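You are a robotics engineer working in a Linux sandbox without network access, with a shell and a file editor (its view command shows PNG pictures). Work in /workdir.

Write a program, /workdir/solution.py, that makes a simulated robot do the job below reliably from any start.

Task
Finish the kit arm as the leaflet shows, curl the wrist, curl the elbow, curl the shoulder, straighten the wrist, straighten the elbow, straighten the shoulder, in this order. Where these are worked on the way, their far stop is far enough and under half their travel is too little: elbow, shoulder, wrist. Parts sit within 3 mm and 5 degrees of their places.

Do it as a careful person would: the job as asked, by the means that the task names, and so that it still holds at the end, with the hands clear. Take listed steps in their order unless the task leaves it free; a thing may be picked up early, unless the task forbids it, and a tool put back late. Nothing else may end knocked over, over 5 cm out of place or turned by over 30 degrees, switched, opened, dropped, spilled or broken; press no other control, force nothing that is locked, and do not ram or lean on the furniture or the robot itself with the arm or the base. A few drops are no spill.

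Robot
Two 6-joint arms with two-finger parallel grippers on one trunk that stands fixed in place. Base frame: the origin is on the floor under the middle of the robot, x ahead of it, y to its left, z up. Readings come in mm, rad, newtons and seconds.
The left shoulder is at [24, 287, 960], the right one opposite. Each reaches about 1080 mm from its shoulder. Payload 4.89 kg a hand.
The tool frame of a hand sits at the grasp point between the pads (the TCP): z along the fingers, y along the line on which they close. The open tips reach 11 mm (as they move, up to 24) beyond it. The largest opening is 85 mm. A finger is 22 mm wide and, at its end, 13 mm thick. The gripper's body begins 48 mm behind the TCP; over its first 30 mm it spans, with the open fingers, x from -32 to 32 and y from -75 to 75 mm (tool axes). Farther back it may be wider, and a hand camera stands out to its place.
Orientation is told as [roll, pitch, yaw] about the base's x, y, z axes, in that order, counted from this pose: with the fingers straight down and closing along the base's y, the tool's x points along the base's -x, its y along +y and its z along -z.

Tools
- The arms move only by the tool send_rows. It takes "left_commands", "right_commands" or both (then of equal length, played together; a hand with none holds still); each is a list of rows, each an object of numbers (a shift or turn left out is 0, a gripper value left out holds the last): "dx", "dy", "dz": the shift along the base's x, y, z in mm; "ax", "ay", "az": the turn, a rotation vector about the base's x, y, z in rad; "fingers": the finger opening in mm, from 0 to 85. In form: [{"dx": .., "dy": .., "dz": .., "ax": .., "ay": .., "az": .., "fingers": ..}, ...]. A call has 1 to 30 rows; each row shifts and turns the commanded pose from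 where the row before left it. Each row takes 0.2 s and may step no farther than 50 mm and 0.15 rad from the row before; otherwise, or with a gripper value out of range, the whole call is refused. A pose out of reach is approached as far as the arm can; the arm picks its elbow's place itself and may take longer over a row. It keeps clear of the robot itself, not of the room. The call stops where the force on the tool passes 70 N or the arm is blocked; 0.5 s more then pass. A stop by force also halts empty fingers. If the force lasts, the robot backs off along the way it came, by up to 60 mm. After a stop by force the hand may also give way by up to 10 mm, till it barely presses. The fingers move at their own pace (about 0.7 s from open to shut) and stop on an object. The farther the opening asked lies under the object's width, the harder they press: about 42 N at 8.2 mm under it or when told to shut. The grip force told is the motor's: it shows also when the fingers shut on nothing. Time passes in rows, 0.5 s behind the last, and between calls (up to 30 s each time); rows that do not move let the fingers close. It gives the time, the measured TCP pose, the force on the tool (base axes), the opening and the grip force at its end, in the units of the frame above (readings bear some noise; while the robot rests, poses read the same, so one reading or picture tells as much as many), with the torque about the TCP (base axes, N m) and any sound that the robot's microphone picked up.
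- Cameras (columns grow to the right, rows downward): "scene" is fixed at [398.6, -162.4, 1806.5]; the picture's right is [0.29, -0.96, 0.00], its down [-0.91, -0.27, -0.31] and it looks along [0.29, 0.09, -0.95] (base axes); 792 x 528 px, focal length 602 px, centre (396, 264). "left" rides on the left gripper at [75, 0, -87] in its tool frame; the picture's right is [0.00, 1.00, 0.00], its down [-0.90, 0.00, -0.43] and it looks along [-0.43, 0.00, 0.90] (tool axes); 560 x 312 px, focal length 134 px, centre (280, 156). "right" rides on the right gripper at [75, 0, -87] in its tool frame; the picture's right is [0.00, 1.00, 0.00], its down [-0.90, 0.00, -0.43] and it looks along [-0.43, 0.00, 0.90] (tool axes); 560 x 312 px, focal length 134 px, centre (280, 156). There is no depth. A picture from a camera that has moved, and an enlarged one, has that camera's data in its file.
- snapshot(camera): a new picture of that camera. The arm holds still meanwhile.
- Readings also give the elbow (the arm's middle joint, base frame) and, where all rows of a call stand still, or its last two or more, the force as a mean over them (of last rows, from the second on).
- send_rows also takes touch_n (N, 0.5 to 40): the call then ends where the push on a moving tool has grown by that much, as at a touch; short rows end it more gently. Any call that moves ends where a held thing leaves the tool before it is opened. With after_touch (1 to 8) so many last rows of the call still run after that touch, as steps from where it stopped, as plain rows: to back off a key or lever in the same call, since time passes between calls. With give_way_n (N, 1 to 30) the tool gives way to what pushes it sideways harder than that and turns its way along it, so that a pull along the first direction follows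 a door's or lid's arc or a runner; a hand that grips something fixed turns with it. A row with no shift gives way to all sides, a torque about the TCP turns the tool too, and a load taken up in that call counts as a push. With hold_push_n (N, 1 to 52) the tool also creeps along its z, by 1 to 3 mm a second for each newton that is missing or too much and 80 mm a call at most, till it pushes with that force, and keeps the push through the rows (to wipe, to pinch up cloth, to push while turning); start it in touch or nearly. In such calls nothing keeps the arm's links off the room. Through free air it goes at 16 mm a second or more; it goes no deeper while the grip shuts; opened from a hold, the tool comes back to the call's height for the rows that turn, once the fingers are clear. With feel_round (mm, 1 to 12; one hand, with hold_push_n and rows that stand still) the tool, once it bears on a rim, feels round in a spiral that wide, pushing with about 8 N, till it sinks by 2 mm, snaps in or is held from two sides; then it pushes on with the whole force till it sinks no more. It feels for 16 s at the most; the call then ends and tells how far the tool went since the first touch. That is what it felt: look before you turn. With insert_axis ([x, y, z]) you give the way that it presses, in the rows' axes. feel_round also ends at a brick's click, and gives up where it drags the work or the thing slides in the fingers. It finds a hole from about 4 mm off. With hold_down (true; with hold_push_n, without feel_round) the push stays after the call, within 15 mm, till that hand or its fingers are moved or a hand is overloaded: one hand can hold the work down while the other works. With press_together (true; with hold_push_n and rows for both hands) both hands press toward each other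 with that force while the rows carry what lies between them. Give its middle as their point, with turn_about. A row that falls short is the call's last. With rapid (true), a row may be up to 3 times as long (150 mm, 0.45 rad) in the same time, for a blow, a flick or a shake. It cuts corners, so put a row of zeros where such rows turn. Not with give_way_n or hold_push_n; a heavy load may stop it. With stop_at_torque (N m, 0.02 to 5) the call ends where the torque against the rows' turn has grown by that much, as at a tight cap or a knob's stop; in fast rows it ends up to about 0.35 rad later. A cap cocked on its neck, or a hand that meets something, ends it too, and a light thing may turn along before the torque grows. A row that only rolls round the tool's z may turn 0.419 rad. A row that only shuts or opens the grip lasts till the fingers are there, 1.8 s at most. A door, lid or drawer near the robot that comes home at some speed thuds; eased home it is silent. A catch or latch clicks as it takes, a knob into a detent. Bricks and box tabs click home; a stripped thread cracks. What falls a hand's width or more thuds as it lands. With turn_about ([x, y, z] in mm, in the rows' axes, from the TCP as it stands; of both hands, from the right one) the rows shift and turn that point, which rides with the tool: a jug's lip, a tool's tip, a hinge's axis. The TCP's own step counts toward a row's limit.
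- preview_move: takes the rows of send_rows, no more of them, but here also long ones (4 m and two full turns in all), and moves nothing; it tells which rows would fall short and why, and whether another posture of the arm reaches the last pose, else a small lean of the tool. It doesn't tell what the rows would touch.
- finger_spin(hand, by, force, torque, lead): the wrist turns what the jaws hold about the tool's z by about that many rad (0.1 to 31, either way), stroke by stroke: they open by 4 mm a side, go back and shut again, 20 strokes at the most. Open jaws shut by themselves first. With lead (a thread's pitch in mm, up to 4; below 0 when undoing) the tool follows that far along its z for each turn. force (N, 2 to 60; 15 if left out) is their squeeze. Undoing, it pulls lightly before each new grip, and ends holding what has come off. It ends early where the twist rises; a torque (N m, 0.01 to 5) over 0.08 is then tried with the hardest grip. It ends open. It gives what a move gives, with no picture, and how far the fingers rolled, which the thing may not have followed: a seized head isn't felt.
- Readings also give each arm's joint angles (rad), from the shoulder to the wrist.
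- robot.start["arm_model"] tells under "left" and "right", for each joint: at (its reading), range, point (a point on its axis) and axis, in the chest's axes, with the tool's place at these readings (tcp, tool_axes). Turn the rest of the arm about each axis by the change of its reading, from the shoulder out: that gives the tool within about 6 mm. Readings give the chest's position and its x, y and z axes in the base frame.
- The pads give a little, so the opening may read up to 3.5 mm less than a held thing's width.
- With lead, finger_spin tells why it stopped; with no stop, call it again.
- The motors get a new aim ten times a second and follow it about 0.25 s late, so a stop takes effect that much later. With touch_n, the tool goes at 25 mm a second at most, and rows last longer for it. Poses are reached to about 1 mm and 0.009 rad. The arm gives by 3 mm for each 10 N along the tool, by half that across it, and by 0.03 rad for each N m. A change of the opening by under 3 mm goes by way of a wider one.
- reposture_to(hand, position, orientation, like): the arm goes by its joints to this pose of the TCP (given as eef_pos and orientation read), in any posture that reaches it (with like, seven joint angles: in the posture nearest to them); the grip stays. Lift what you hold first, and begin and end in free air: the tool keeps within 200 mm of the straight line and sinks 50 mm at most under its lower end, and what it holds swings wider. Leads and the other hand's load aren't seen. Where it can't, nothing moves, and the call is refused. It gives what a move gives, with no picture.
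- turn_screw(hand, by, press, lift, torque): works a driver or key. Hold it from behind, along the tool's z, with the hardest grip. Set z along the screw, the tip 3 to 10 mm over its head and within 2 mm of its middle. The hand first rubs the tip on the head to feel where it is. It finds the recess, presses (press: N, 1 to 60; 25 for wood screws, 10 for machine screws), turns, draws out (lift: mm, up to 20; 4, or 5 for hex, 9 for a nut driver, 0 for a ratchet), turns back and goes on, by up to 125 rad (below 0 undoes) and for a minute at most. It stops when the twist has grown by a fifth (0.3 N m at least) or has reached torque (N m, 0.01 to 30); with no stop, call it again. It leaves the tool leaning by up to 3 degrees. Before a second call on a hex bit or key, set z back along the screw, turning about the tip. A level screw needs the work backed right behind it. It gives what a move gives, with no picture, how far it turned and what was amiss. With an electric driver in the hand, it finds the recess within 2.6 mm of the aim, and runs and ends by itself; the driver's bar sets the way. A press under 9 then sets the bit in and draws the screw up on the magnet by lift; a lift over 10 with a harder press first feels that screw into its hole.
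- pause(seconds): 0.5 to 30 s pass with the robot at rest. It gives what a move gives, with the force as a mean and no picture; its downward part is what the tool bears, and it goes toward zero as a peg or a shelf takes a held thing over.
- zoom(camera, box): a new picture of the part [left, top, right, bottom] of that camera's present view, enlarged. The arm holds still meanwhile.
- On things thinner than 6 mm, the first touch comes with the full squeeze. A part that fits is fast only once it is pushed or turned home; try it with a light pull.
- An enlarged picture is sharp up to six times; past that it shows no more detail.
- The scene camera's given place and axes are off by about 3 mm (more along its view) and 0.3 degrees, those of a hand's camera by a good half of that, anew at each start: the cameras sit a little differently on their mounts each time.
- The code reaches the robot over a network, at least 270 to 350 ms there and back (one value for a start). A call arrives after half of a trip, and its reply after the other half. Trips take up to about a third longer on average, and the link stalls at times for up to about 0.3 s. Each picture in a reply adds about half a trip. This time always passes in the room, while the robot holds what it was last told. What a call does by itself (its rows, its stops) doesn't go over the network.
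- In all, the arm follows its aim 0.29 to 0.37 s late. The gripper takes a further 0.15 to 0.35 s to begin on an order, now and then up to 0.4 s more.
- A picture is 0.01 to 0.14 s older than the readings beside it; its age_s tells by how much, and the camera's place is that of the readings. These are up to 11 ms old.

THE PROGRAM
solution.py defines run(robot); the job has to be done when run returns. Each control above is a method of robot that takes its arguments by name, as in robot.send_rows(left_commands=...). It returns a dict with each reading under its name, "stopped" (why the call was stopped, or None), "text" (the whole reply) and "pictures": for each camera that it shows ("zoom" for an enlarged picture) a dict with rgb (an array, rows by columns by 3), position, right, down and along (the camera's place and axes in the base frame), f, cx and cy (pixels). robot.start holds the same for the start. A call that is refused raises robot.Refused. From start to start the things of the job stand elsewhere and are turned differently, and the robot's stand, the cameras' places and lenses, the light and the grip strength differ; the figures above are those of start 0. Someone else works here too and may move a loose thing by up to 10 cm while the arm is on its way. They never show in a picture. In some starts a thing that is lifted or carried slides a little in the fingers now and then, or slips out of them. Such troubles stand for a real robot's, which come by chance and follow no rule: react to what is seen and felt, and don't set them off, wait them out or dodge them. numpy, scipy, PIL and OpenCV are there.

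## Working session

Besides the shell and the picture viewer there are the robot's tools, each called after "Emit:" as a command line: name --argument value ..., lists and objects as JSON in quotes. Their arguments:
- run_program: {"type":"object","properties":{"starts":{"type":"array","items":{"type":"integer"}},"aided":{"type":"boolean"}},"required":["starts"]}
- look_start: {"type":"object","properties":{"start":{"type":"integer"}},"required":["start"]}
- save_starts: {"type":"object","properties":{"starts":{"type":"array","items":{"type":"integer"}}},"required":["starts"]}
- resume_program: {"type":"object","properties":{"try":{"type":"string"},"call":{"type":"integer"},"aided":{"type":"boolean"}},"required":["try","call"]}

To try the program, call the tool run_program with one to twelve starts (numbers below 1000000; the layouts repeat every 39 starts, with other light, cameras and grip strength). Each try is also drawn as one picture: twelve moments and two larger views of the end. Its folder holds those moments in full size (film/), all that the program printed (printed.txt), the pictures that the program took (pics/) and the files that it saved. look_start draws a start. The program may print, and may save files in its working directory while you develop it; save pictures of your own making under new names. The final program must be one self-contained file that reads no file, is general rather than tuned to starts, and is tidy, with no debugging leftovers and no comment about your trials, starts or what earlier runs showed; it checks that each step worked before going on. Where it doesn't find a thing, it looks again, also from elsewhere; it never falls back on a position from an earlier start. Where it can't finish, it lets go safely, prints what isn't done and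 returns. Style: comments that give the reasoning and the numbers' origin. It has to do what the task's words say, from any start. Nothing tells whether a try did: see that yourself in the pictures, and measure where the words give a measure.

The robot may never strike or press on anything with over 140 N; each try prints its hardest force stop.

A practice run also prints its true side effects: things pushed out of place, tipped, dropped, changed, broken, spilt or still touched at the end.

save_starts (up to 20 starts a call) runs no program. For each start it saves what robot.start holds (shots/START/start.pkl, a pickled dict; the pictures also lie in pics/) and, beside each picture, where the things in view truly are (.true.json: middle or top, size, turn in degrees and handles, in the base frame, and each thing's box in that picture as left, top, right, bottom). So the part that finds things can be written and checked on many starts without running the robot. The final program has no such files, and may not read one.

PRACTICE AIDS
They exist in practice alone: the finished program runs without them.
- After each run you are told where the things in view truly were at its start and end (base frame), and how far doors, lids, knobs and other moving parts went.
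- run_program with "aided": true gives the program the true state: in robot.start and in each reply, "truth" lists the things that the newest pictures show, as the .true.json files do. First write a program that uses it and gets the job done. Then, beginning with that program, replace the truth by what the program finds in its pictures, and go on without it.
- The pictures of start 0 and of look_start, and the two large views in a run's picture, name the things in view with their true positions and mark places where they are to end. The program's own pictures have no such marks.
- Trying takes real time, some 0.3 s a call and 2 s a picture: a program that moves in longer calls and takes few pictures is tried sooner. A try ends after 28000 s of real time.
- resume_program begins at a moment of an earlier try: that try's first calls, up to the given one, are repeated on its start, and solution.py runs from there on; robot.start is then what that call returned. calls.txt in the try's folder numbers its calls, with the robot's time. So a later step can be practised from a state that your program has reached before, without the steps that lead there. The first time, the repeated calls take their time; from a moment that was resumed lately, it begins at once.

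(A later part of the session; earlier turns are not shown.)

```bash
cd /workdir && wc -l src/*.py && cat dev/build.sh && cat src/g_job.py
```

```text
    76 src/a_frames.py
   177 src/b_shapes.py
   120 src/c2_scan.py
   165 src/c_vision.py
   101 src/d_arm.py
    88 src/e_hand.py
   231 src/f_plan.py
   685 src/g_job.py
    48 src/t1.py
    11 src/t2.py
    68 src/t3.py
    85 src/t4.py
    27 src/t5.py
    14 src/t6.py
    50 src/t_base.py
   138 src/t_dev.py
     1 src/t_drop.py
  2085 total
#!/bin/bash
cd /workdir/src; cat a_frames.py b_shapes.py c_vision.py c2_scan.py d_arm.py e_hand.py f_plan.py g_job.py "$@" > ../solution.py


# ---------------------------------------------------------------- the job

REACHABLE = (350, 1000), (-400, 400)        # where the kit is looked for, in the base frame
MAT = (-205, 100), (-275, 250)              # where its parts are laid out, in the kit frame
TABLE = (-215, 140), (-290, 400)            # and where one may roll


class Link(Thing):
    """A link of the kit arm. widths: front to back and side to side, where it is gripped."""

    def __init__(self, name, shape, parent, height, travel, grip_height, widths):
        super().__init__(shape, shift(z=height), parent)
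        self.name, self.travel, self.grip_height, self.widths = name, travel * DEG, grip_height, widths

    @property
    def angle(self):
        return math.atan2(self.pose[2, 1], self.pose[1, 1])

    @angle.setter
    def angle(self, angle):
        self.pose = shift(*self.pose[:3, 3]) @ turn(x=angle)


class Part(Thing):
    """A loose part and its seat on a host.

    rank: how many catches hold once it and the parts before it are home; 0 if it just lies in its seat.
    entry: mm above the seat at which it is clear of the host. push: the most it is pressed with (N).
    spare: how far (mm) the fingers have to be free to go on past the seat. Below 0 they may stop short,
    for the sake of a deeper grip; the part then sinks the rest and is pressed home from above.
    top: the height at which the finger tips then bear on it, and their gap.
    """

    def __init__(self, name, shape, colour, host, seat, rank, grip_height, entry, push, spare, top, two_way=True):
        super().__init__(shape, np.eye(4))
        self.name, self.colour, self.host, self.rank, self.grip_height = name, colour, host, rank, grip_height
        self.entry, self.push, self.spare, self.top = entry, push, spare, top
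        self.alike = [np.eye(4), turn(z=math.pi)] if two_way else [np.eye(4)]     # turns that change nothing
        self.seats = [seat @ same for same in self.alike]
        self.grips = part_grips(self)
        self.known = False

    def rests(self, step):
        """Ways it may lie, step degrees apart: from upright over its side or its end to upside down."""
        angles = np.arange(step, 180, step) * DEG
        turns = [np.eye(4), turn(x=math.pi)] + [turn(x=angle) for angle in angles] + [turn(y=angle) for angle in angles]
        return [lying(self.shape, pose) for pose in turns]

    def over(self, place):
        """The pose straight above that place from which, or to which, it travels."""
        height = carry(inv(self.host.root().pose) @ place, self.shape.box)[:, 2].min()
        return moved(place, [0, 0, max(CRUISE - height, self.entry + TRAVEL_ROOM)])

    def in_seat(self, distance=2.4, angle=4):
        """The task allows 3 mm and 5 degrees; the rest is left for the error of measuring."""
        return self.known and any(near(self.world(), self.host.world() @ seat, distance, angle * DEG) for seat in self.seats)


def lying(shape, pose):
    """The turned shape with its middle over the origin and its lowest corner at z = 0."""
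    corners = carry(pose, shape.box)
    return moved(pose, -np.r_[corners[:, :2].mean(0), corners[:, 2].min()])


def around(point, reach):
    return (point[0] - reach, point[0] + reach), (point[1] - reach, point[1] + reach)


class Job:
    def __init__(self, controls):
        self.robot = robot = Robot(controls)
        self.scene, self.backdrop = Camera(robot, "scene"), None       # and its first picture of the table
        self.hands = [Hand(robot, "left"), Hand(robot, "right")]
        self.hand = self.hands[0]                   # the one at work; the other is parked
        self.kit = kit = Thing(PLATE, np.eye(4))
        # Heights of the pivots and travels from stop to stop, as measured on the kit.
        shoulder = Link("shoulder", UPPER_ARM, kit, 85, 30, 40, (26.3, 45))
        elbow = Link("elbow", FOREARM, shoulder, 85, 80, 33, (19, 33))
        wrist = Link("wrist", CUP, elbow, 70, 50, 17, (29.8, 22.3))
        self.links = [shoulder, elbow, wrist]
        across = turn(z=-90 * DEG)                  # this puts the board's yellow strip at the yellow mark
        # The catches of the boards take 10 to 14 N, those on the arm up to 9.
        battery = Part("battery", BATTERY, (40, 150, 80), kit, shift(40, 105, 6.5) @ across, rank=0,
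                       grip_height=16, entry=13, push=9, spare=-3, top=(19, 0))
        board = Part("servo board", BOARD, (40, 40, 40), kit, shift(-35, 105, 12.1) @ across, rank=1,
                     grip_height=9.3, entry=10, push=24, spare=1, top=(18.7, 0), two_way=False)
        receiver = Part("receiver", RECEIVER, (180, 50, 45), board, shift(6, 0, 12.6), rank=2,
                        grip_height=9.3, entry=10, push=24, spare=-2.5, top=(15.1, 0))
        servo = Part("claw servo", SERVO, (110, 60, 170), wrist, shift(z=17.5) @ across, rank=3,
                     grip_height=21, entry=14, push=14, spare=2, top=(26, 10))
        claw = Part("claw", CLAW, (200, 200, 200), servo, shift(z=17.5), rank=4,
                    grip_height=17, entry=18, push=14, spare=2, top=(52, 12))
        self.parts = [battery, board, receiver, servo, claw]           # in the leaflet's order
        self.room = [Thing(FURNITURE, np.eye(4), kit), Thing(NEIGHBOURS, np.eye(4), kit)]
        self.moves = ([(f"curl the {link.name}", link, link.travel) for link in (wrist, elbow, shoulder)]
                      + [(f"straighten the {link.name}", link, 0.) for link in (wrist, elbow, shoulder)])
        self.moves_made = 0

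    def is_fast(self, part):
        return 0 < part.rank <= self.robot.catches

    def is_home(self, part):
        return part.in_seat() and (self.is_fast(part) or not part.rank)

    def on_arm(self, thing):
        return thing.rides_on(self.links[0])

    def seen(self, *but):
        """The things whose places are known, without what the hand holds."""
        things = [self.kit, *self.links, *(part for part in self.parts if part.known)]
        return [thing for thing in things if thing not in but and thing is not self.hand.load]

    def obstacles(self, *but):
        for part in self.parts:
            part.doubt = 0. if part.in_seat() else 3.
        # A part that is missing may yet sit on top of the kit's arm, in the way of the hands.
        ghosts = [Thing(part.shape, part.seats[0], part.host) for part in self.parts
                  if not part.known and self.on_arm(part.host)]
        return self.seen(*but) + ghosts + self.room

    def choices(self):
        """Both hands with a cost, so that they do not take turns for nothing."""
        return [(.8 * (hand is not self.hand and self.hand.kit_pose is not None), hand) for hand in self.hands]

    # ------------------------------------------------------------ getting about

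    def park_both(self):
        """The hands start high above everything, so they go straight apart."""
        for hand in self.hands:
            hand.follow(sweep(hand, hand.aim, hand.park, 45))

    def way(self, stops, gaps):
        """The poses, row by row, of a clear way through the stops; or None."""
        hand, poses = self.hand, []
        load = carry(hand.load.pose, hand.load.shape.box) if hand.load else None
        if stops[1:-1] and clearance(hand, stops[1:-1], hand.gap, self.obstacles(), load).min() < TRAVEL_ROOM:
            return None
        for start, goal in zip(stops, stops[1:]):
            corners = route(hand, start, goal, gaps, self.obstacles(), load)
            if not corners:
                return None
            for a, b in zip(corners, corners[1:]):
                if not near(a, b, .01, 1e-4):
                    poses += sweep(hand, a, b, 32 if hand.load else 42) + [b]      # a still row keeps the corner
        return poses or stops[-1:]

    def travel(self, goal, fingers=None):
        hand = self.hand
        gaps = {hand.gap, fingers or hand.gap}
        ways = [self.way([hand.aim, goal], gaps)]
        low, high = sorted((hand.aim, goal), key=lambda pose: pose[2, 3])
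        if hand.load and high[2, 3] - low[2, 3] > 100:       # a load is better turned where it can't fall far
            ways.append(self.way([hand.aim, moved(high, low[:3, 3] - high[:3, 3]), goal], gaps))
        if not any(ways):
            ways = [self.way([hand.aim, hand.park, goal], gaps)]
        if not any(ways):
            raise Trouble(f"there is no clear way for the {hand.name} hand")
        hand.follow(min(filter(None, ways), key=lambda way: sum(pose[2, 3] - DESK_HEIGHT for pose in way)), fingers=fingers)

    def use(self, hand):
        if hand is not self.hand:
            self.travel(self.hand.park, 85)
            self.hand = hand
        if hand.kit_pose is None:
            self.survey()
        self.kit.pose = hand.kit_pose                # a single picture may shift it by 3 mm along its line of sight

    def stand_before(self, point, distance, heading=0., lean=0., hands=None):
        """Brings a camera to where it sees the point (kit frame), and returns that camera."""
        heading += math.atan2(self.kit.pose[1, 0], self.kit.pose[0, 0])
        for hand in hands or sorted(self.hands, key=lambda hand: hand is not self.hand):
            pose = vantage(hand, carry(self.kit.pose, point), distance, heading, lean, self.obstacles())
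            if pose is not None:
                if not hands:
                    self.use(hand)
                self.travel(pose, 85)
                return hand.camera
        raise Trouble("no camera can be brought there")

    # ------------------------------------------------------------ finding things

    def find_kit(self):
        """Looks for the kit with the scene camera, and failing that with those of the hands."""
        frame, kit = shift(z=DESK_HEIGHT), self.kit
        corners = [(x, y, DESK_HEIGHT) for x, y in itertools.product(*REACHABLE)]
        views = [hand.camera.look(corners) for hand in self.hands]
        self.park_both()
        for view in [self.scene.look(corners, 60)] + views:
            results = []
            for _, kit.pose in scan([view], frame, REACHABLE, PLATE, [np.eye(4)], (200, 160, 100), cell=3.)[:4]:
                results.append((fit(self.seen(), [view], {kit: (10, 10, 10, 0, 0, 4)}, reach=9), kit.pose))
            share, kit.pose = max(results, key=lambda result: result[0])
            if share > .5:
                return
        raise Trouble("the kit is not to be seen")

    def survey(self):
        """Measures the kit and the mount of the working hand's camera together, from three sides.

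        The fingers are in the pictures too, and have the last word on where the camera sits.
        """
        hand, kit, views = self.hand, self.kit, []
        fingers = Thing(finger_ends(85), np.eye(4), hand, screened=False)
        for distance, heading in (300, 0), (190, 70 * DEG), (190, -70 * DEG):
            camera = self.stand_before([-10, 85, 10], distance, heading, hands=[hand])
            views.append(camera.look(carry(kit.pose, block(0, 75, 160, 170, 6, 18))))
            if len(views) == 1:                      # the scene camera leaves the kit up to 10 mm off
                offsets = itertools.product(range(-12, 13, 3), repeat=2)
                choose(kit, [kit.pose @ shift(x, y) for x, y in offsets], views, [kit], self.seen())
            views.append(camera.look(fingers.corners(), 4))
            free = {kit: (5, 5, 5, 0, 0, 1), camera: (2, 2, 4, .2, .2, .1), fingers: (.7, .7, .2, 0, 0, 0)}
            share = fit([kit, fingers], views, free, self.seen(), reach=3.5)
            camera.pose, fingers.pose = inv(fingers.pose) @ camera.pose, np.eye(4)
        if share < .45:
            raise Trouble("the kit does not look as it should")
        hand.kit_pose = kit.pose

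    def cover(self, camera, area):
        """Enlarged pictures of the area (kit frame) and of what sticks out of it, some 200 mm square each."""
        cuts = [np.linspace(low - 35, high + 35, math.ceil((high - low + 70) / 210) + 1) for low, high in area]
        return [camera.look(carry(self.kit.pose, [(x, y, 10) for x in xs for y in ys]), 5)
                for xs in zip(cuts[0], cuts[0][1:]) for ys in zip(cuts[1], cuts[1][1:])]

    def refine(self, part, views, spreads, reach):
        """Fits a loose part, with spreads about level axes through its middle."""
        pivot = Thing(None, shift(*carry(part.world(), part.shape.middle)))
        part.attach(pivot)
        share = fit([part], views, {pivot: spreads}, self.seen(part), reach)
        part.attach(self.kit)
        return share

    def search(self, part, views, area, rests, spreads=(3, 3, .3, 0, 0, 6), floor=0., keep=8):
        """The likely places of the part as (merit, pose in the kit frame), best first.

        The merit adds the scan's score to the fit's support: over 1 for the part, mostly under 0.85 for others.
        """
        before, found = (part.pose, part.parent), []
        frame = self.kit.pose @ shift(z=floor)
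        for score, pose in scan(views, frame, area, part.shape, rests, part.colour, self.seen(part))[:keep]:
            view = min(views, key=lambda view: view.off_centre(carry(pose, part.shape.middle)))
            part.pose, part.parent = pose, None
            found.append((score + self.refine(part, [view], spreads, 3), part.pose))
        part.pose, part.parent = before
        return sorted(found, key=lambda match: -match[0])

    def table_picture(self):
        return self.scene.look(carry(self.kit.pose, [(x, y, 0) for x, y in itertools.product(*TABLE)]), 40)

    def take_stock(self):
        """Finds all parts, so that none is knocked over while another is fetched."""
        self.backdrop, views = self.table_picture(), self.cover(self.scene, MAT)
        for part in self.parts:
            merit, pose = self.search(part, views, MAT, [np.eye(4)])[0]
            if merit > 1.:
                part.pose, part.parent, part.known = pose, self.kit, True
        for part in self.parts:
            if not part.known:
                with contextlib.suppress(Trouble):   # it is looked for again when its turn comes
                    self.locate(part)

    def changed_areas(self):
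        """The places on the table that the scene camera shows otherwise than at first, with pictures of them."""
        self.travel(self.hand.park, 85)
        spots = carry(inv(self.kit.pose), changes(self.backdrop, self.table_picture(), self.kit.pose[2, 3] + 10))
        areas = [around(spot, 25) for spot in spots if all(low < at < high for at, (low, high) in zip(spot, TABLE))]
< truncated lines 289-404 >
...n(z=angle * DEG) @ lying(part.shape, attitude))
                for k, spot in enumerate(spots[:3]) for angle in range(-270, 90, 45) for attitude in attitudes]

    def plan(self, part):
        """A grip and where it takes the part: to its seat (told too) or else to a better place on the mat.

        A part that has toppled is first set upright, since a slanting grip on its corner bears little pressing.
        One that is upside down can't be turned over in one grip, and is leant so far over that it tips.
        """
        here = part.world()
        seats = [(0, part.host.world() @ seat @ shift(z=-part.spare)) for seat in part.seats]
        upright = self.free_places(part, [np.eye(4)])
        if here[2, 2] > .9:
            aims = [seats, upright]
        elif here[2, 2] > -.4:
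            aims = [upright, seats]
        else:
            aims = [self.free_places(part, [turn(*np.multiply(axis, side * lean * DEG)) for side in (-1, 1)])
                    for lean in (65, 78) for axis in ((0, 1), (1, 0))]
        for goals, slack in itertools.product(aims + [self.free_places(part, [here])], (12, 7)):
            plan = plan_transfer(self.choices(), part, goals, self.obstacles(part), slack)
            if plan:
                return (*plan, next((seat for seat, (_, goal) in zip(part.seats, seats) if goal is plan[1]), None))
        part.known = False                           # perhaps it was measured wrongly
        raise Trouble(f"there is no way to grip the {part.name}")

    def approach(self, part):
        """Brings the open hand before a grip on the part, and returns the plan for it."""
        for _ in range(5):
            grip, goal, seat = self.plan(part)
            planned = part.world()
            self.use(grip.hand)
            if near(planned, part.world(), 2, 4 * DEG):      # a hand's first survey may move the kit
                self.travel(planned @ grip.pose @ BACK, grip.opening)
                if not self.confirm(part):
                    raise Trouble(f"the {part.name} is no longer where it was")
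                if near(planned, part.world(), 2.5, 5 * DEG):
                    return grip, goal, seat
        raise Trouble(f"the {part.name} looks different each time")

    def pick_up(self, part, grip):
        hand, tool = self.hand, part.world() @ grip.pose
        part.known = False                           # till it is safely in the hand
        hand.follow(line(hand.aim, tool @ shift(z=-40), 10) + line(tool @ shift(z=-40), tool @ shift(z=-3), 5), touch_n=6)
        hand.settle(tool)
        hand.set_fingers(0)
        if abs(hand.gap - grip.width) > 3:           # the pads give a little
            hand.set_fingers(grip.opening)
            raise Trouble(f"the fingers did not close on the {part.name}")
        # The pads square and centre the part; along them it stays where the hand met it.
        part.pose, part.parent = moved(inv(grip.pose), (inv(hand.pose) @ tool)[:3, 3] * [1, 0, 1]), hand
        part.known, hand.load, hand.opening = True, part, grip.opening
        seated = part.in_seat()
        stopped = hand.send(line(hand.aim, part.over(part.world()) @ inv(part.pose), 5), touch_n=8)
        held_down = bool(stopped) and seated and hand.holds()          # it withstands a light pull
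        if part.rank:
            self.robot.catches = part.rank if held_down else min(self.robot.catches, part.rank - 1)
        if stopped:
            self.let_go()
            part.attach(part.host if held_down else self.kit)
            part.known = held_down
            raise Trouble(f"the {part.name} did not come up")

    def measure_load(self, part):
        """Measures the held part, which may have slid down, and its host in one picture."""
        hand = self.hand
        if hand.gap < 4:
            raise Trouble(f"the {part.name} is no longer in the fingers")
        views = [hand.camera.look(np.vstack([part.corners(), (part.host.world() @ part.seats[0])[:3, 3]]), 20)]
        pads = Thing(None, shift(z=tip_reach(hand.gap) - 5), hand)
        part.attach(pads)
        slides = np.arange(-2, 14, 2)
        choose(pads, [moved(pads.pose, -down * hand.pose[2, :3]) for down in slides], views, [part], self.seen(),
               .005 * abs(slides))
        share = fit([part, *self.seen()], views, {pads: (.7, .3, 2, .5, .7, .5), **self.freedom(part.host)})
        part.attach(hand)
        if share < .35:
            raise Trouble(f"the {part.name} does not hang in the fingers as it should")

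    def press(self, part, up, depth):
        """Lowers the hand in steps of 3 mm (6 N when it bears) till the part is fast or its force is reached."""
        hand = self.hand
        tare, lowest = hand.force, hand.pose[:3, 3] @ up - depth
        for _ in range(16):
            hand.send(line(hand.aim, moved(hand.aim, -min(3, hand.pose[:3, 3] @ up - lowest) * up), 1.5))
            push = (hand.force - tare) @ up
            if self.is_fast(part) or push > part.push or hand.pose[:3, 3] @ up < lowest + .5:
                break
        if push > 6:
            hand.send([moved(hand.aim, (push - 3) / 2 * up)])          # the arm gives 1 mm for 2 N

    def lower_in(self, part, seat):
        """Lowers the held part into its seat, and tells whether it is so far in that it can be let go."""
        def height():
            return (inv(seat) @ part.world())[2, 3]

        hand, up, lowest = self.hand, seat[:3, 2], -8 if part.rank else -part.spare
        self.press(part, up, height() - lowest)
        if not self.is_fast(part) and height() > 4.5 and not self.on_arm(part.host):
            # It stands on a rim. The kit's joints would give way to this search; the plate does not.
            hand.send([hand.aim] * 3, hold_push_n=10, feel_round=2, insert_axis=[*map(float, -up)])
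            hand.aim = hand.pose
        return self.is_fast(part) or height() < 4.5

    def insert(self, part, seat):
        """A part that is in is never pulled back: if it jams, it takes its host along."""
        def above(height):
            return part.host.world() @ seat @ shift(z=height) @ inv(part.pose)

        hand = self.hand
        self.travel(part.over(part.host.world() @ seat @ shift(z=-part.spare)) @ inv(part.pose))
        # The arm may stray by 2 mm on the way down, so the same aim is worth a second try. What the
        # camera tells least well lies along the tool's x, so further tries go aside that way.
        for aside in 0, 0, 1.5, -1.5:
            if not near(hand.aim, above(part.entry + TRAVEL_ROOM), 3, DEG):
                hand.go(above(part.entry + TRAVEL_ROOM), stride=6)
            self.measure_load(part)
            goal = moved(above(part.entry), aside * hand.pose[:3, 0] * [1, 1, 0])
            hand.go(goal, stride=5)
            hand.settle(goal)
            if self.lower_in(part, part.host.world() @ seat):
                self.let_go()
                if not self.check_seat(part, hand.camera):
                    raise Trouble(f"the {part.name} does not sit in its place")
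                return
        hand.go(above(part.entry + TRAVEL_ROOM), stride=6)
        raise Trouble(f"the {part.name} does not go in")

    def push_home(self, part):
        """Presses on a part that sits loose in its seat. Free of the grip, it finds its own way in."""
        part = [other for other in self.parts if other.known and other.rides_on(part)][-1]      # or on what it carries
        grip = plan_push(self.choices(), part, self.obstacles(part))
        if not grip:
            return
        self.use(hand := grip.hand)
        self.travel(part.world() @ grip.pose @ BACK, grip.opening)
        if self.check_seat(part, hand.camera):
            start, up = hand.aim, part.host.world()[:3, 2]
            above = moved(part.world() @ grip.pose, 6 * up)
            hand.go(above, stride=7, fingers=grip.width)
            hand.settle(above)
            self.press(part, up, 14)
            hand.follow(line(hand.aim, above, 6) + line(above, start, 15))
            hand.set_fingers(grip.opening)
            self.check_seat(part, hand.camera)
        if not part.known:
            raise Trouble(f"the {part.name} does not sit in its place")

    def set_down(self, part, goal):
        """The table is felt for from 16 mm up, since the part may have slid down in the fingers."""
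        hand, tool = self.hand, goal @ inv(part.pose)
        self.travel(part.over(goal) @ inv(part.pose))
        hand.go(moved(tool, [0, 0, 16]), stride=10)
        hand.send(line(hand.aim, moved(tool, [0, 0, -10]), 1.5), touch_n=2.5)
        self.let_go()
        part.pose = inv(self.kit.pose) @ goal
        part.known = goal[2, 2] > .99                # otherwise it may have tipped over

    def let_go(self):
        hand = self.hand
        hand.load.attach(self.kit)
        hand.load = None
        hand.set_fingers(hand.opening)
        hand.go(hand.aim @ BACK, stride=15)

    def free_hand(self):
        """After trouble: sets down what the hand still holds, and gets it clear."""
        hand, part = self.hand, self.hand.load
        if part and hand.holds():
            for _, goal in sorted(self.free_places(part, [np.eye(4)]), key=lambda place: place[0]):
                tool = goal @ inv(part.pose)
                if clearance(hand, [tool, tool @ BACK], hand.opening, self.obstacles()).min() > -1:
                    try:
                        return self.set_down(part, goal)
                    except Trouble as trouble:
                        print(trouble)
                        break
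        if hand.load:
            if hand.holds():                         # it is put on whatever lies under it
                hand.send(line(hand.aim, moved(hand.aim, [0, 0, self.kit.pose[2, 3] - hand.aim[2, 3]]), 4), touch_n=3)
                hand.set_fingers(hand.opening)
            part.attach(self.kit)
            part.known, hand.load = False, None
        if clearance(hand, hand.aim, hand.gap, self.obstacles())[0] < 2 * TRAVEL_ROOM:
            hand.send(line(hand.aim, hand.aim @ BACK, 15), touch_n=15)

    # ------------------------------------------------------------ the steps

    def advance(self, part):
        """Takes a part one step nearer to its place."""
        if not part.known:
            return self.locate(part)
        if part.in_seat(6, 10):
            self.push_home(part)
        if not self.is_home(part):
            grip, goal, seat = self.approach(part)
            self.pick_up(part, grip)
            self.set_down(part, goal) if seat is None else self.insert(part, seat)

    def check_parts(self):
        """Looks at all seats once more, and tells whether all parts are home."""
        battery, board, receiver, servo, claw = self.parts
        camera = self.stand_before([0, 105, 15], 230)
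        for part in battery, board, receiver:
            self.check_seat(part, camera)
        self.straighten()
        if not self.check_seat(claw, self.hand.camera):      # the claw hides most of the servo
            self.check_seat(servo, self.hand.camera)
        return all(map(self.is_home, self.parts))

    def assemble(self):
        """Fits the parts in the leaflet's order, and goes back to any that has come loose."""
        troubles, upset = Counter(), False
        for _ in range(80):
            part = next(itertools.filterfalse(self.is_home, self.parts), None)
            try:
                if not part:
                    if self.check_parts():
                        return
                elif upset and self.on_arm(part.host):       # the kit's arm may have been pushed
                    upset = False
                    self.straighten()
                else:
                    upset = False
                    self.advance(part)
            except Trouble as trouble:
                print(trouble)
                self.free_hand()
                upset = True
                troubles[str(trouble)] += 1
                if troubles[str(trouble)] > 4:
                    break
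        raise Trouble("the kit could not be finished")

    def swing(self, link, goal):
        """Grips the link and leads it round its pivot, as far toward the goal as one grip allows."""
        plan = plan_bend(self.choices(), link, goal, self.obstacles())
        if not plan:
            raise Trouble(f"there is no way to grip the {link.name}")
        (hand, grip, width, opening), angle = plan
        self.use(hand)
        pivot = link.world()
        self.travel(pivot @ grip @ BACK, opening)
        hand.go(pivot @ grip, stride=6, touch_n=5)
        hand.settle(pivot @ grip)
        hand.set_fingers(width - 5)                  # about 25 N
        try:
            if abs(hand.gap - width) > 4:
                raise Trouble(f"the fingers did not close on the {link.name}")
            held, by = inv(pivot) @ hand.aim, angle - link.angle
            by += math.copysign(OVERSHOOT, by) * (angle == goal)
            steps = np.linspace(0, by, math.ceil(abs(by) / (3.5 * DEG)) + 1)[1:]
            hand.send([pivot @ turn(x=step) @ held for step in steps], touch_n=18)
            link.angle = angle
        finally:
            hand.set_fingers(opening)
        hand.go(link.world() @ grip @ BACK, stride=12)

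    def bend(self, link, goal):
        for _ in range(6):
            try:
                self.swing(link, goal)
            except Trouble as trouble:
                print(trouble)
                self.free_hand()
            self.measure_arm()
            if abs(link.angle - goal) < 2.5 * DEG:
                return
        if abs(link.angle - goal) > .15 * link.travel:
            raise Trouble(f"the {link.name} stands at {link.angle / DEG:.0f} degrees")

    def straighten(self):
        """Measures the kit's arm, and puts back any joint that has been pushed out of line."""
        self.measure_arm()
        for link in reversed(self.links):
            if link.angle > 3.5 * DEG:
                self.bend(link, 0.)

    def work(self):
        self.find_kit()
        self.take_stock()
        for _ in range(2):                           # once more if a part has come off on the way
            self.moves_made = 0
            self.assemble()
            for _, link, goal in self.moves:
                self.bend(link, goal)
                self.moves_made += 1
            if self.check_parts():
                return

    def left_to_do(self):
        return ([f"fit the {part.name}" for part in self.parts if not self.is_home(part)]
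                + [name for name, _, _ in self.moves[self.moves_made:]])


def run(robot):
    job = Job(robot)
    for step in job.work, job.free_hand, lambda: job.travel(job.hand.park, 85):
        try:
            step()
        except Trouble as trouble:
            print(f"stopped: {trouble}")
    print("not done: " + ", ".join(job.left_to_do()) if job.left_to_do() else "done")
```

```bash
cd /workdir && sed -n 286,406p src/g_job.py
```

```text
                return
        for outlook in self.outlooks(part):
            matches = [match for views, area in outlook
                       for match in self.search(part, views, area, part.rests(90), (3, 3, 5, 3, 3, 6), keep=5)]
            tried = len(rejected)
            for merit, pose in sorted(matches, key=lambda match: -match[0]):
                place = carry(pose, part.shape.middle)
                if merit > .6 and len(rejected) < tried + 3 and all(norm(place - other) > 20 for other in rejected):
                    if self.inspect(part, place):
                        return
                    rejected.append(place)
        raise Trouble(f"the {part.name} is not to be seen")

    def inspect(self, part, place, floor=0.):
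        """Looks for the part closely at that place (kit frame), from two sides, and tells whether it is there."""
        spot, others = [carry(self.kit.pose, place)], self.seen(part)
        views = [self.stand_before(place, 230, heading * DEG).look(spot, 55) for heading in (-35, 45)]
        guesses = [self.kit.pose @ pose for rest in part.rests(30) for _, pose
                   in self.search(part, views[:1], around(place, 20), [rest], (3, 3, 3, 6, 6, 6), floor, keep=2)]
        seat = part.host.world() @ part.seats[0]     # its walls would hide the part's outline from the search
        guesses += [seat] * int(norm(carry(seat, part.shape.middle) - spot) < 30)
        before, results = (part.pose, part.parent), []
        for pose in guesses:
            # It may lie on something; the second picture tells how far along the first one's line of sight.
            part.parent, sight = None, views[0].eye()[:3, 3] - carry(pose, part.shape.middle)
            choose(part, [moved(pose, up * sight / sight[2]) for up in range(-3, 25, 3)], views, [part], others)
            share = self.refine(part, views, (3, 3, 3, 8, 8, 6), 3)
            # More edges borne out are more proof. What hovers over all else, or sinks into it, can't be.
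            edges = sum(found.count for found in find_edges([part], views, others, .4))
            gap = min(thing.shape.distance(carry(inv(thing.world()), part.corners()), np.zeros(64)).min()
                      for thing in others + self.room[:1])
            results.append((edges * (share - .3 - .05 * max(gap - 2, -gap - 4, 0)), share, part.pose))
        _, share, pose = max(results, key=lambda result: result[0])
        part.pose = pose
        # The neighbours have parts of the same shapes in other colours.
        part.known = share > .45 and max(coloured(part, view) for view in views) > .1
        if not part.known:
            part.pose, part.parent = before
        elif part.in_seat(6, 10):
            part.attach(part.host)
        return part.known

    def confirm(self, part):
        """Measures the part from just above its grip, and tells whether it is still there."""
        view = self.hand.camera.look(part.corners(), 14)
        before = inv(self.kit.pose) @ part.world()
        corners = carry(before, part.shape.box)
        area, floor = around(corners.mean(0), 10), corners[:, 2].min()
        merit, pose = self.search(part, [view], area, [lying(part.shape, before)], floor=floor)[0]
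        part.known = merit > .9
        if part.known:
            part.pose, part.parent = nearest([pose @ same for same in part.alike], before), self.kit
        return part.known

    def freedom(self, host):
        """How far the kit and the joints under the host may be off when they are seen again."""
        free = {link: (0, 0, 0, 1.5, 0, 0) for link in self.links if host.rides_on(link)}
        return {self.kit: (.6, .6, 0, 0, 0, .15), **free}

    def check_seat(self, part, camera):
        """Measures the part at its seat, and tells whether it is there. A catch leaves it no play."""
        part.pose, part.parent = nearest(part.seats, inv(part.host.world()) @ part.world()), part.host
        play = {} if self.is_fast(part) else {part: (1, 1, 1, 2, 2, 2)}
        views = [camera.look(part.corners(), 18)]
        share = fit([part, *self.seen(part)], views, {**play, **self.freedom(part)})
        part.known = share > .3 and evidence(part, views, self.seen(part)) > .15
        return part.known

    def measure_arm(self):
        """Measures the three joints from the front, where their angles show best."""
        riders = [thing for thing in self.seen() if self.on_arm(thing)]
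        points = np.vstack([thing.corners() for thing in riders])
        middle = carry(inv(self.kit.pose), (points.min(0) + points.max(0)) / 2)
        camera = self.stand_before(middle, 300, lean=45 * DEG)
        views = [camera.look(np.vstack([thing.corners() for thing in things]), 20)
                 for things in (riders[:2], riders[1:])]
        for link in self.links:                      # from the foot up, since each carries the next
            poses = [shift(*link.pose[:3, 3]) @ turn(x=angle) for angle in np.arange(0, link.travel + .02, 2 * DEG)]
            own = [link] if link is not self.links[-1] else riders[2:]
            choose(link, poses, views, own, [self.kit])
            fit(own, views, {link: (0, 0, 0, 2, 0, 0)}, [self.kit])
        if fit(riders + [self.kit], views, self.freedom(self.links[-1])) < .35:
            raise Trouble("the kit's arm does not look as it should")

    # ------------------------------------------------------------ handling the parts

    def free_places(self, part, attitudes):
        """Goals (cost, pose) on the mat, with the part turned in one of these ways, from which it is gripped anew."""
        here = carry(inv(self.kit.pose), part.world()[:3, 3])
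        spots = [(-135, y, 0) for y in range(-210, 181, 65)] + [(x, -180, 0) for x in (-55, 20)]
        spots = [spot for spot in spots if all(
            thing.shape.distance(carry(inv(thing.world()) @ self.kit.pose, [spot]), np.zeros(1))[0] > 48
            for thing in self.seen(part))]
        # Near the robot both arms can come from straight above.
        spots.sort(key=lambda spot: norm(here - spot) + 2 * max(norm(carry(self.kit.pose, spot)[:2]) - 650, 0))
        # Lying as it will sit, it can be gripped as its seat asks.
        return [(k / 4 + abs(angle + 90) / 90,
                 self.kit.pose @ shift(*spot) @ turn(z=angle * DEG) @ lying(part.shape, attitude))
                for k, spot in enumerate(spots[:3]) for angle in range(-270, 90, 45) for attitude in attitudes]

    def plan(self, part):
        """A grip and where it takes the part: to its seat (told too) or else to a better place on the mat.

        A part that has toppled is first set upright, since a slanting grip on its corner bears little pressing.
        One that is upside down can't be turned over in one grip, and is leant so far over that it tips.
        """
        here = part.world()
        seats = [(0, part.host.world() @ seat @ shift(z=-part.spare)) for seat in part.seats]
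        upright = self.free_places(part, [np.eye(4)])
        if here[2, 2] > .9:
            aims = [seats, upright]
        elif here[2, 2] > -.4:
            aims = [upright, seats]
        else:
            aims = [self.free_places(part, [turn(*np.multiply(axis, side * lean * DEG)) for side in (-1, 1)])
                    for lean in (65, 78) for axis in ((0, 1), (1, 0))]
        for goals, slack in itertools.product(aims + [self.free_places(part, [here])], (12, 7)):
            plan = plan_transfer(self.choices(), part, goals, self.obstacles(part), slack)
            if plan:
                return (*plan, next((seat for seat, (_, goal) in zip(part.seats, seats) if goal is plan[1]), None))
        part.known = False                           # perhaps it was measured wrongly
```

```bash
cd /workdir && cat src/a_frames.py src/b_shapes.py
```

```text
"""Finishes the kit arm and works its three joints from stop to stop.

Things are found by sliding their outlines over the pictures, and measured by fitting their edges.
Grips and paths are chosen by trying many against a model of the robot and of what stands around it.
"""
import contextlib
import itertools
import math
import re
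from collections import Counter, namedtuple

import cv2
import numpy as np
from scipy.spatial import ConvexHull
from scipy.spatial.transform import Rotation

DEG = math.pi / 180
inv = np.linalg.inv
norm = np.linalg.norm


class Trouble(Exception):
    """A step did not work; the text tells what was seen or felt."""


# ---------------------------------------------------------------- frames
# A pose is a 4 x 4 matrix. Lengths are in mm, angles in rad.

def shift(x=0., y=0., z=0.):
    pose = np.eye(4)
    pose[:3, 3] = x, y, z
    return pose


def turn(x=0., y=0., z=0.):
    pose = np.eye(4)
    pose[:3, :3] = Rotation.from_rotvec([x, y, z]).as_matrix()
    return pose


def carry(pose, points):
    return np.asarray(points, float) @ pose[:3, :3].T + pose[:3, 3]


def moved(pose, by):
    """The pose shifted along the base's axes."""
    return shift(*by) @ pose


def step_between(a, b):
    """Shift and rotation vector, in the base's axes, that take pose a to pose b."""
    return b[:3, 3] - a[:3, 3], Rotation.from_matrix(b[:3, :3] @ a[:3, :3].T).as_rotvec()


def near(a, b, distance, angle):
    way, spin = step_between(a, b)
    return norm(way) < distance and norm(spin) < angle


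def nearest(poses, other):
    """That one of the poses which is turned least from the other."""
    return min(poses, key=lambda pose: norm(step_between(pose, other)[1]))


def line(a, b, stride, swing=.13, fewest=1):
    """Poses from a (left out) to b, at most stride mm and swing rad apart."""
    way, spin = step_between(a, b)
    count = max(fewest, math.ceil(norm(way) / stride), math.ceil(norm(spin) / swing))
    share = np.arange(1, count + 1)[:, None] / count
    poses = np.tile(np.eye(4), (count, 1, 1))
    poses[:, :3, :3] = Rotation.from_rotvec(share * spin).as_matrix() @ a[:3, :3]
    poses[:, :3, 3] = a[:3, 3] + share * way
    return list(poses)


FINGERS_DOWN = turn(y=math.pi)     # the tool's axes at orientation [0, 0, 0]

# ---------------------------------------------------------------- shapes

def rect(x, y, length, width, z):
    return [(x + a * length / 2, y + b * width / 2, z) for a, b in ((-1, -1), (1, -1), (1, 1), (-1, 1))]


def block(x, y, length, width, low, high):
    return rect(x, y, length, width, low) + rect(x, y, length, width, high)


def circle(radius, corners):
    return [(radius * math.cos(a), radius * math.sin(a)) for a in np.arange(corners) * 2 * math.pi / corners]


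def drum(x, y, radius, low, high, corners=20):
    return [(x + a, y + b, z) for a, b in circle(radius, corners) for z in (low, high)]


def walls(x, y, length, width, thick, low, high):
    return [solid for s in (-1, 1) for solid in (
        block(x + s * (length - thick) / 2, y, thick, width, low, high),
        block(x, y + s * (width - thick) / 2, length, thick, low, high))]


def cheeks(inner, outer, *ends):
    """The two side plates of a link; each end is a disc (height, radius) about the x axis."""
    return [[(s * x, a, z + b) for z, radius in ends for a, b in circle(radius, 20) for x in (inner, outer)]
            for s in (-1, 1)]


def pillow(length, width, height, radius):
    """A block with all its edges rounded."""
    ball = np.array([v for v in itertools.product((0, .42, 1), repeat=3) if max(v) == 1])
    core = np.array([length, width, height]) / 2 - radius
    corner = core + radius * ball / norm(ball, axis=1)[:, None]
    return np.vstack([corner * signs for signs in itertools.product((-1, 1), repeat=3)]) + [0, 0, height / 2]


class Shape:
    """Convex solids and flat marks on them, with points sampled along all their edges."""

    def __init__(self, solids, marks=(), spacing=1.):
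        self.solids = [np.array(solid, float) for solid in solids]
        self.marks = [np.array(mark, float) for mark in marks]
        self.planes = []
        edges = []
        for corners in self.solids:
            hull = ConvexHull(corners)
            self.planes.append(np.unique(hull.equations.round(5), axis=0))
            for face, k in itertools.product(range(len(hull.simplices)), range(3)):
                other = hull.neighbors[face, k]
                sides = hull.equations[[face, other], :3]
                if face < other and sides[0] @ sides[1] < .9999:
                    edges.append((*corners[np.delete(hull.simplices[face], k)], sides))
        for corners in self.marks:                   # listed anticlockwise, seen from outside
            out = np.cross(corners[1] - corners[0], corners[2] - corners[1])
            edges += [(a, b, np.array([out, out]) / norm(out)) for a, b in zip(corners, np.roll(corners, -1, 0))]
        samples = []
        for a, b, sides in edges:
            length = norm(b - a)
            count = max(1, round(length / spacing))
            samples += [(a + (b - a) * (k + .5) / count, (b - a) / length, sides, length / count / spacing)
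                        for k in range(count)]
        self.points, self.tangents, self.sides, self.weights = map(np.array, zip(*samples))
        # An edge that bends by under 35 degrees belongs to a round face and shows only as an outline.
        bend = (self.sides[:, 0] * self.sides[:, 1]).sum(1)
        self.sharp = (bend < math.cos(35 * DEG)) | (bend > .99995)
        # The box around the shape reaches down to the origin: pins too thin to draw stand there.
        corners = np.vstack(self.solids)
        self.low, self.high = corners.min(0).clip(None, [np.inf, np.inf, 0]), corners.max(0)
        self.middle, self.size = (self.low + self.high) / 2, self.high - self.low
        self.bounds = np.array([(solid.min(0), solid.max(0)) for solid in self.solids])
        self.box = np.array(list(itertools.product(*np.linspace(self.low, self.high, 4).T)))

    def hides(self, eye, points):
        """Which of the points lie behind a solid, seen from the eye (all in the shape's frame)."""
        hidden = np.zeros(len(points), bool)
        for planes in self.planes:
            out = points @ planes[:, :3].T + planes[:, 3] + .15       # a point on a face is outside
            rate = (eye - points) @ planes[:, :3].T + 1e-9
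            cross = -out / rate
            hidden |= np.where(rate < 0, cross, 0).max(1) < np.where(rate > 0, cross, 1).min(1).clip(None, 1)
        return hidden

    def distance(self, points, radii):
        """How far each ball is from the shape (below 0: in it); beyond 25 mm, from the box around it."""
        def from_box(low, high, points):
            out = np.maximum(np.maximum(low - points, points - high), 0)
            return np.sqrt(np.einsum("...i,...i", out, out))

        gaps = from_box(self.low, self.high, points) - radii
        close = gaps < 25
        if close.any():
            points, radii = points[close], radii[close]
            each = from_box(self.bounds[:, None, 0], self.bounds[:, None, 1], points) - radii
            for k in np.flatnonzero(each.min(1) < 25):
                beyond = (self.planes[k][:, :3] @ points.T + self.planes[k][:, 3:]).max(0)
                each[k] = np.where(beyond < 0, beyond - radii, np.maximum(each[k], beyond - radii))
            gaps[close] = each.min(0)
        return gaps

    def edges_seen(self, eye):
        """Which samples show as an edge from the eye (in the shape's frame)."""
        sight = eye - self.points
        facing = (self.sides * sight[:, None]).sum(2) / norm(sight, axis=1)[:, None]
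        seen = np.where(self.sharp, facing.max(1) > .1, facing.prod(1) < 0)
        seen[seen] = ~self.hides(eye, self.points[seen])
        return seen


class Thing:
    """A shape at a pose, told in the frame of its parent: another thing, a hand, or the base (None)."""

    def __init__(self, shape, pose, parent=None, screened=True):
        self.shape, self.pose, self.parent = shape, pose, parent
        self.known = True
        self.screened = screened                     # whether the fingers may hide it
        self.doubt = 0.                              # mm of room that the fingers leave it beyond the usual

    def world(self, view=None):
        return self.pose if self.parent is None else self.parent.world(view) @ self.pose

    def attach(self, parent):
        self.pose, self.parent = inv(parent.world()) @ self.world(), parent

    def corners(self):
        return carry(self.world(), self.shape.box)

    def root(self):
        return self.parent.root() if self.parent else self

    def rides_on(self, other):
        return self is other or isinstance(self.parent, Thing) and self.parent.rides_on(other)


# The kit's sizes were measured in close pictures taken from many sides.
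# Kit frame: origin on the table under the arm, x along the joints' axes and away from the
# table's front edge, y toward the end of the plate that carries the tray.
PLATE = Shape(
    [block(0, 45, 159.7, 229.8, 0, 6.5), block(-35, 105, 53.6, 71.7, 6.5, 9.6)]      # plate, white board
    + [block(-35 + s * 18, 105, 4.5, 43.5, 9.6, 18.1) for s in (-1, 1)]               # its two sockets
    + walls(40, 105, 44.1, 75.1, 3, 6.5, 15.1)                                        # battery tray
    + [drum(0, 0, 50, 6.5, 10.2, 48), drum(0, 0, 42.9, 10.2, 55.4, 48), block(0, 0, 33, 19, 55.4, 95)],
    [rect(-35, 139, 24, 4, 9.7)], spacing=1.5)                                        # yellow mark
# Each link has its origin on its own pivot and stands upright along z.
UPPER_ARM = Shape(cheeks(18.5, 22, (0, 17), (59, 12))
                  + [block(0, 0, 37, 25, 27, 56), block(0, 0, 23.4, 17.3, 56, 94)], spacing=1.5)
FOREARM = Shape(cheeks(13, 16, (0, 11), (44, 9))
                + [block(0, 0, 26, 16, 20, 53), block(0, 0, 14, 11.5, 53, 76.5)], spacing=1.5)
CUP = Shape(cheeks(8.4, 11, (0, 6.9), (8, 6.9)) + [block(0, 0, 22.3, 29.7, 12.6, 17.5)]
            + walls(0, 0, 19.1, 29.8, 3, 17.5, 26.9), spacing=.7)
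# Each loose part has its origin under its middle, x along its length and z up as it is mounted.
BATTERY = Shape([pillow(68, 37, 19, 5.3)], [rect(s * 20, 0, 6.1, 27.15, 19.2) for s in (-1, 1)])
BOARD = Shape([block(0, 0, 59.7, 45.8, 8.5, 10.1)]
              + [solid for s in (-1, 1) for solid in (
                  block(6, s * 6.35, 31.8, 4.6, 10.1, 18.7),                          # sockets
                  drum(-20.1, s * 11, 3.9, 10.1, 18),                                 # capacitors
                  block(0, s * 18, 40.6, 2.5, 6, 8.5))],                              # pin strips
              [rect(-27.9, 0, 3.4, 24.1, 10.6)])                                      # yellow strip
RECEIVER = Shape([block(0, 0, 36, 16, 8.5, 10.1), block(0, 0, 17.7, 9.9, 10.1, 15.1)]
                 + [block(s * 14.1, 0, 4, 6, 10.1, 11.1) for s in (-1, 1)], spacing=.7)
SERVO = Shape([pillow(23, 12.25, 26, 1), drum(0, 0, 2.5, 26, 32)],
              [[(s * x, -s * 6.2, z) for x, z, _ in rect(0, 17.6, 16.2, 9.2, 0)] for s in (-1, 1)], spacing=.7)
CLAW = Shape([block(0, 0, 30.2, 19.1, 0, 13.9), block(0, 0, 34.3, 19.2, 13.9, 23)]
             + [solid for s in (-1, 1) for solid in (
                 rect(s * 11.6, 0, 8.9, 11.8, 23) + rect(s * 9.1, 0, 4.2, 8.2, 52),
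                 block(s * 6.9, 0, 1, 7, 40.3, 51.6))], spacing=.7)

# What the hands keep off, in the kit frame and with some 10 mm to spare: the table, the wall behind
# it, the leaflet that leans back in front of that wall, and the tall work at the next place.
FURNITURE = Shape([block(55, 450, 570, 1520, -700, 0), block(520, 0, 400, 3000, -700, 1500),
                   rect(215, 0, 220, 520, 0) + rect(255, 0, 140, 520, 275), block(55, 800, 570, 760, 0, 330)],
                  spacing=500)
NEIGHBOURS = Shape([block(55, 345, 570, 150, 0, 42)], spacing=500)                    # its small parts
# The robot's trunk and the feet of its arms, in the base frame and with 30 mm to spare.
TRUNK = Shape([block(-50, 0, 500, 1100, 0, 880)] + [drum(60, y, 100, 880, 1040, 12) for y in (-420, 420)], spacing=500)
```

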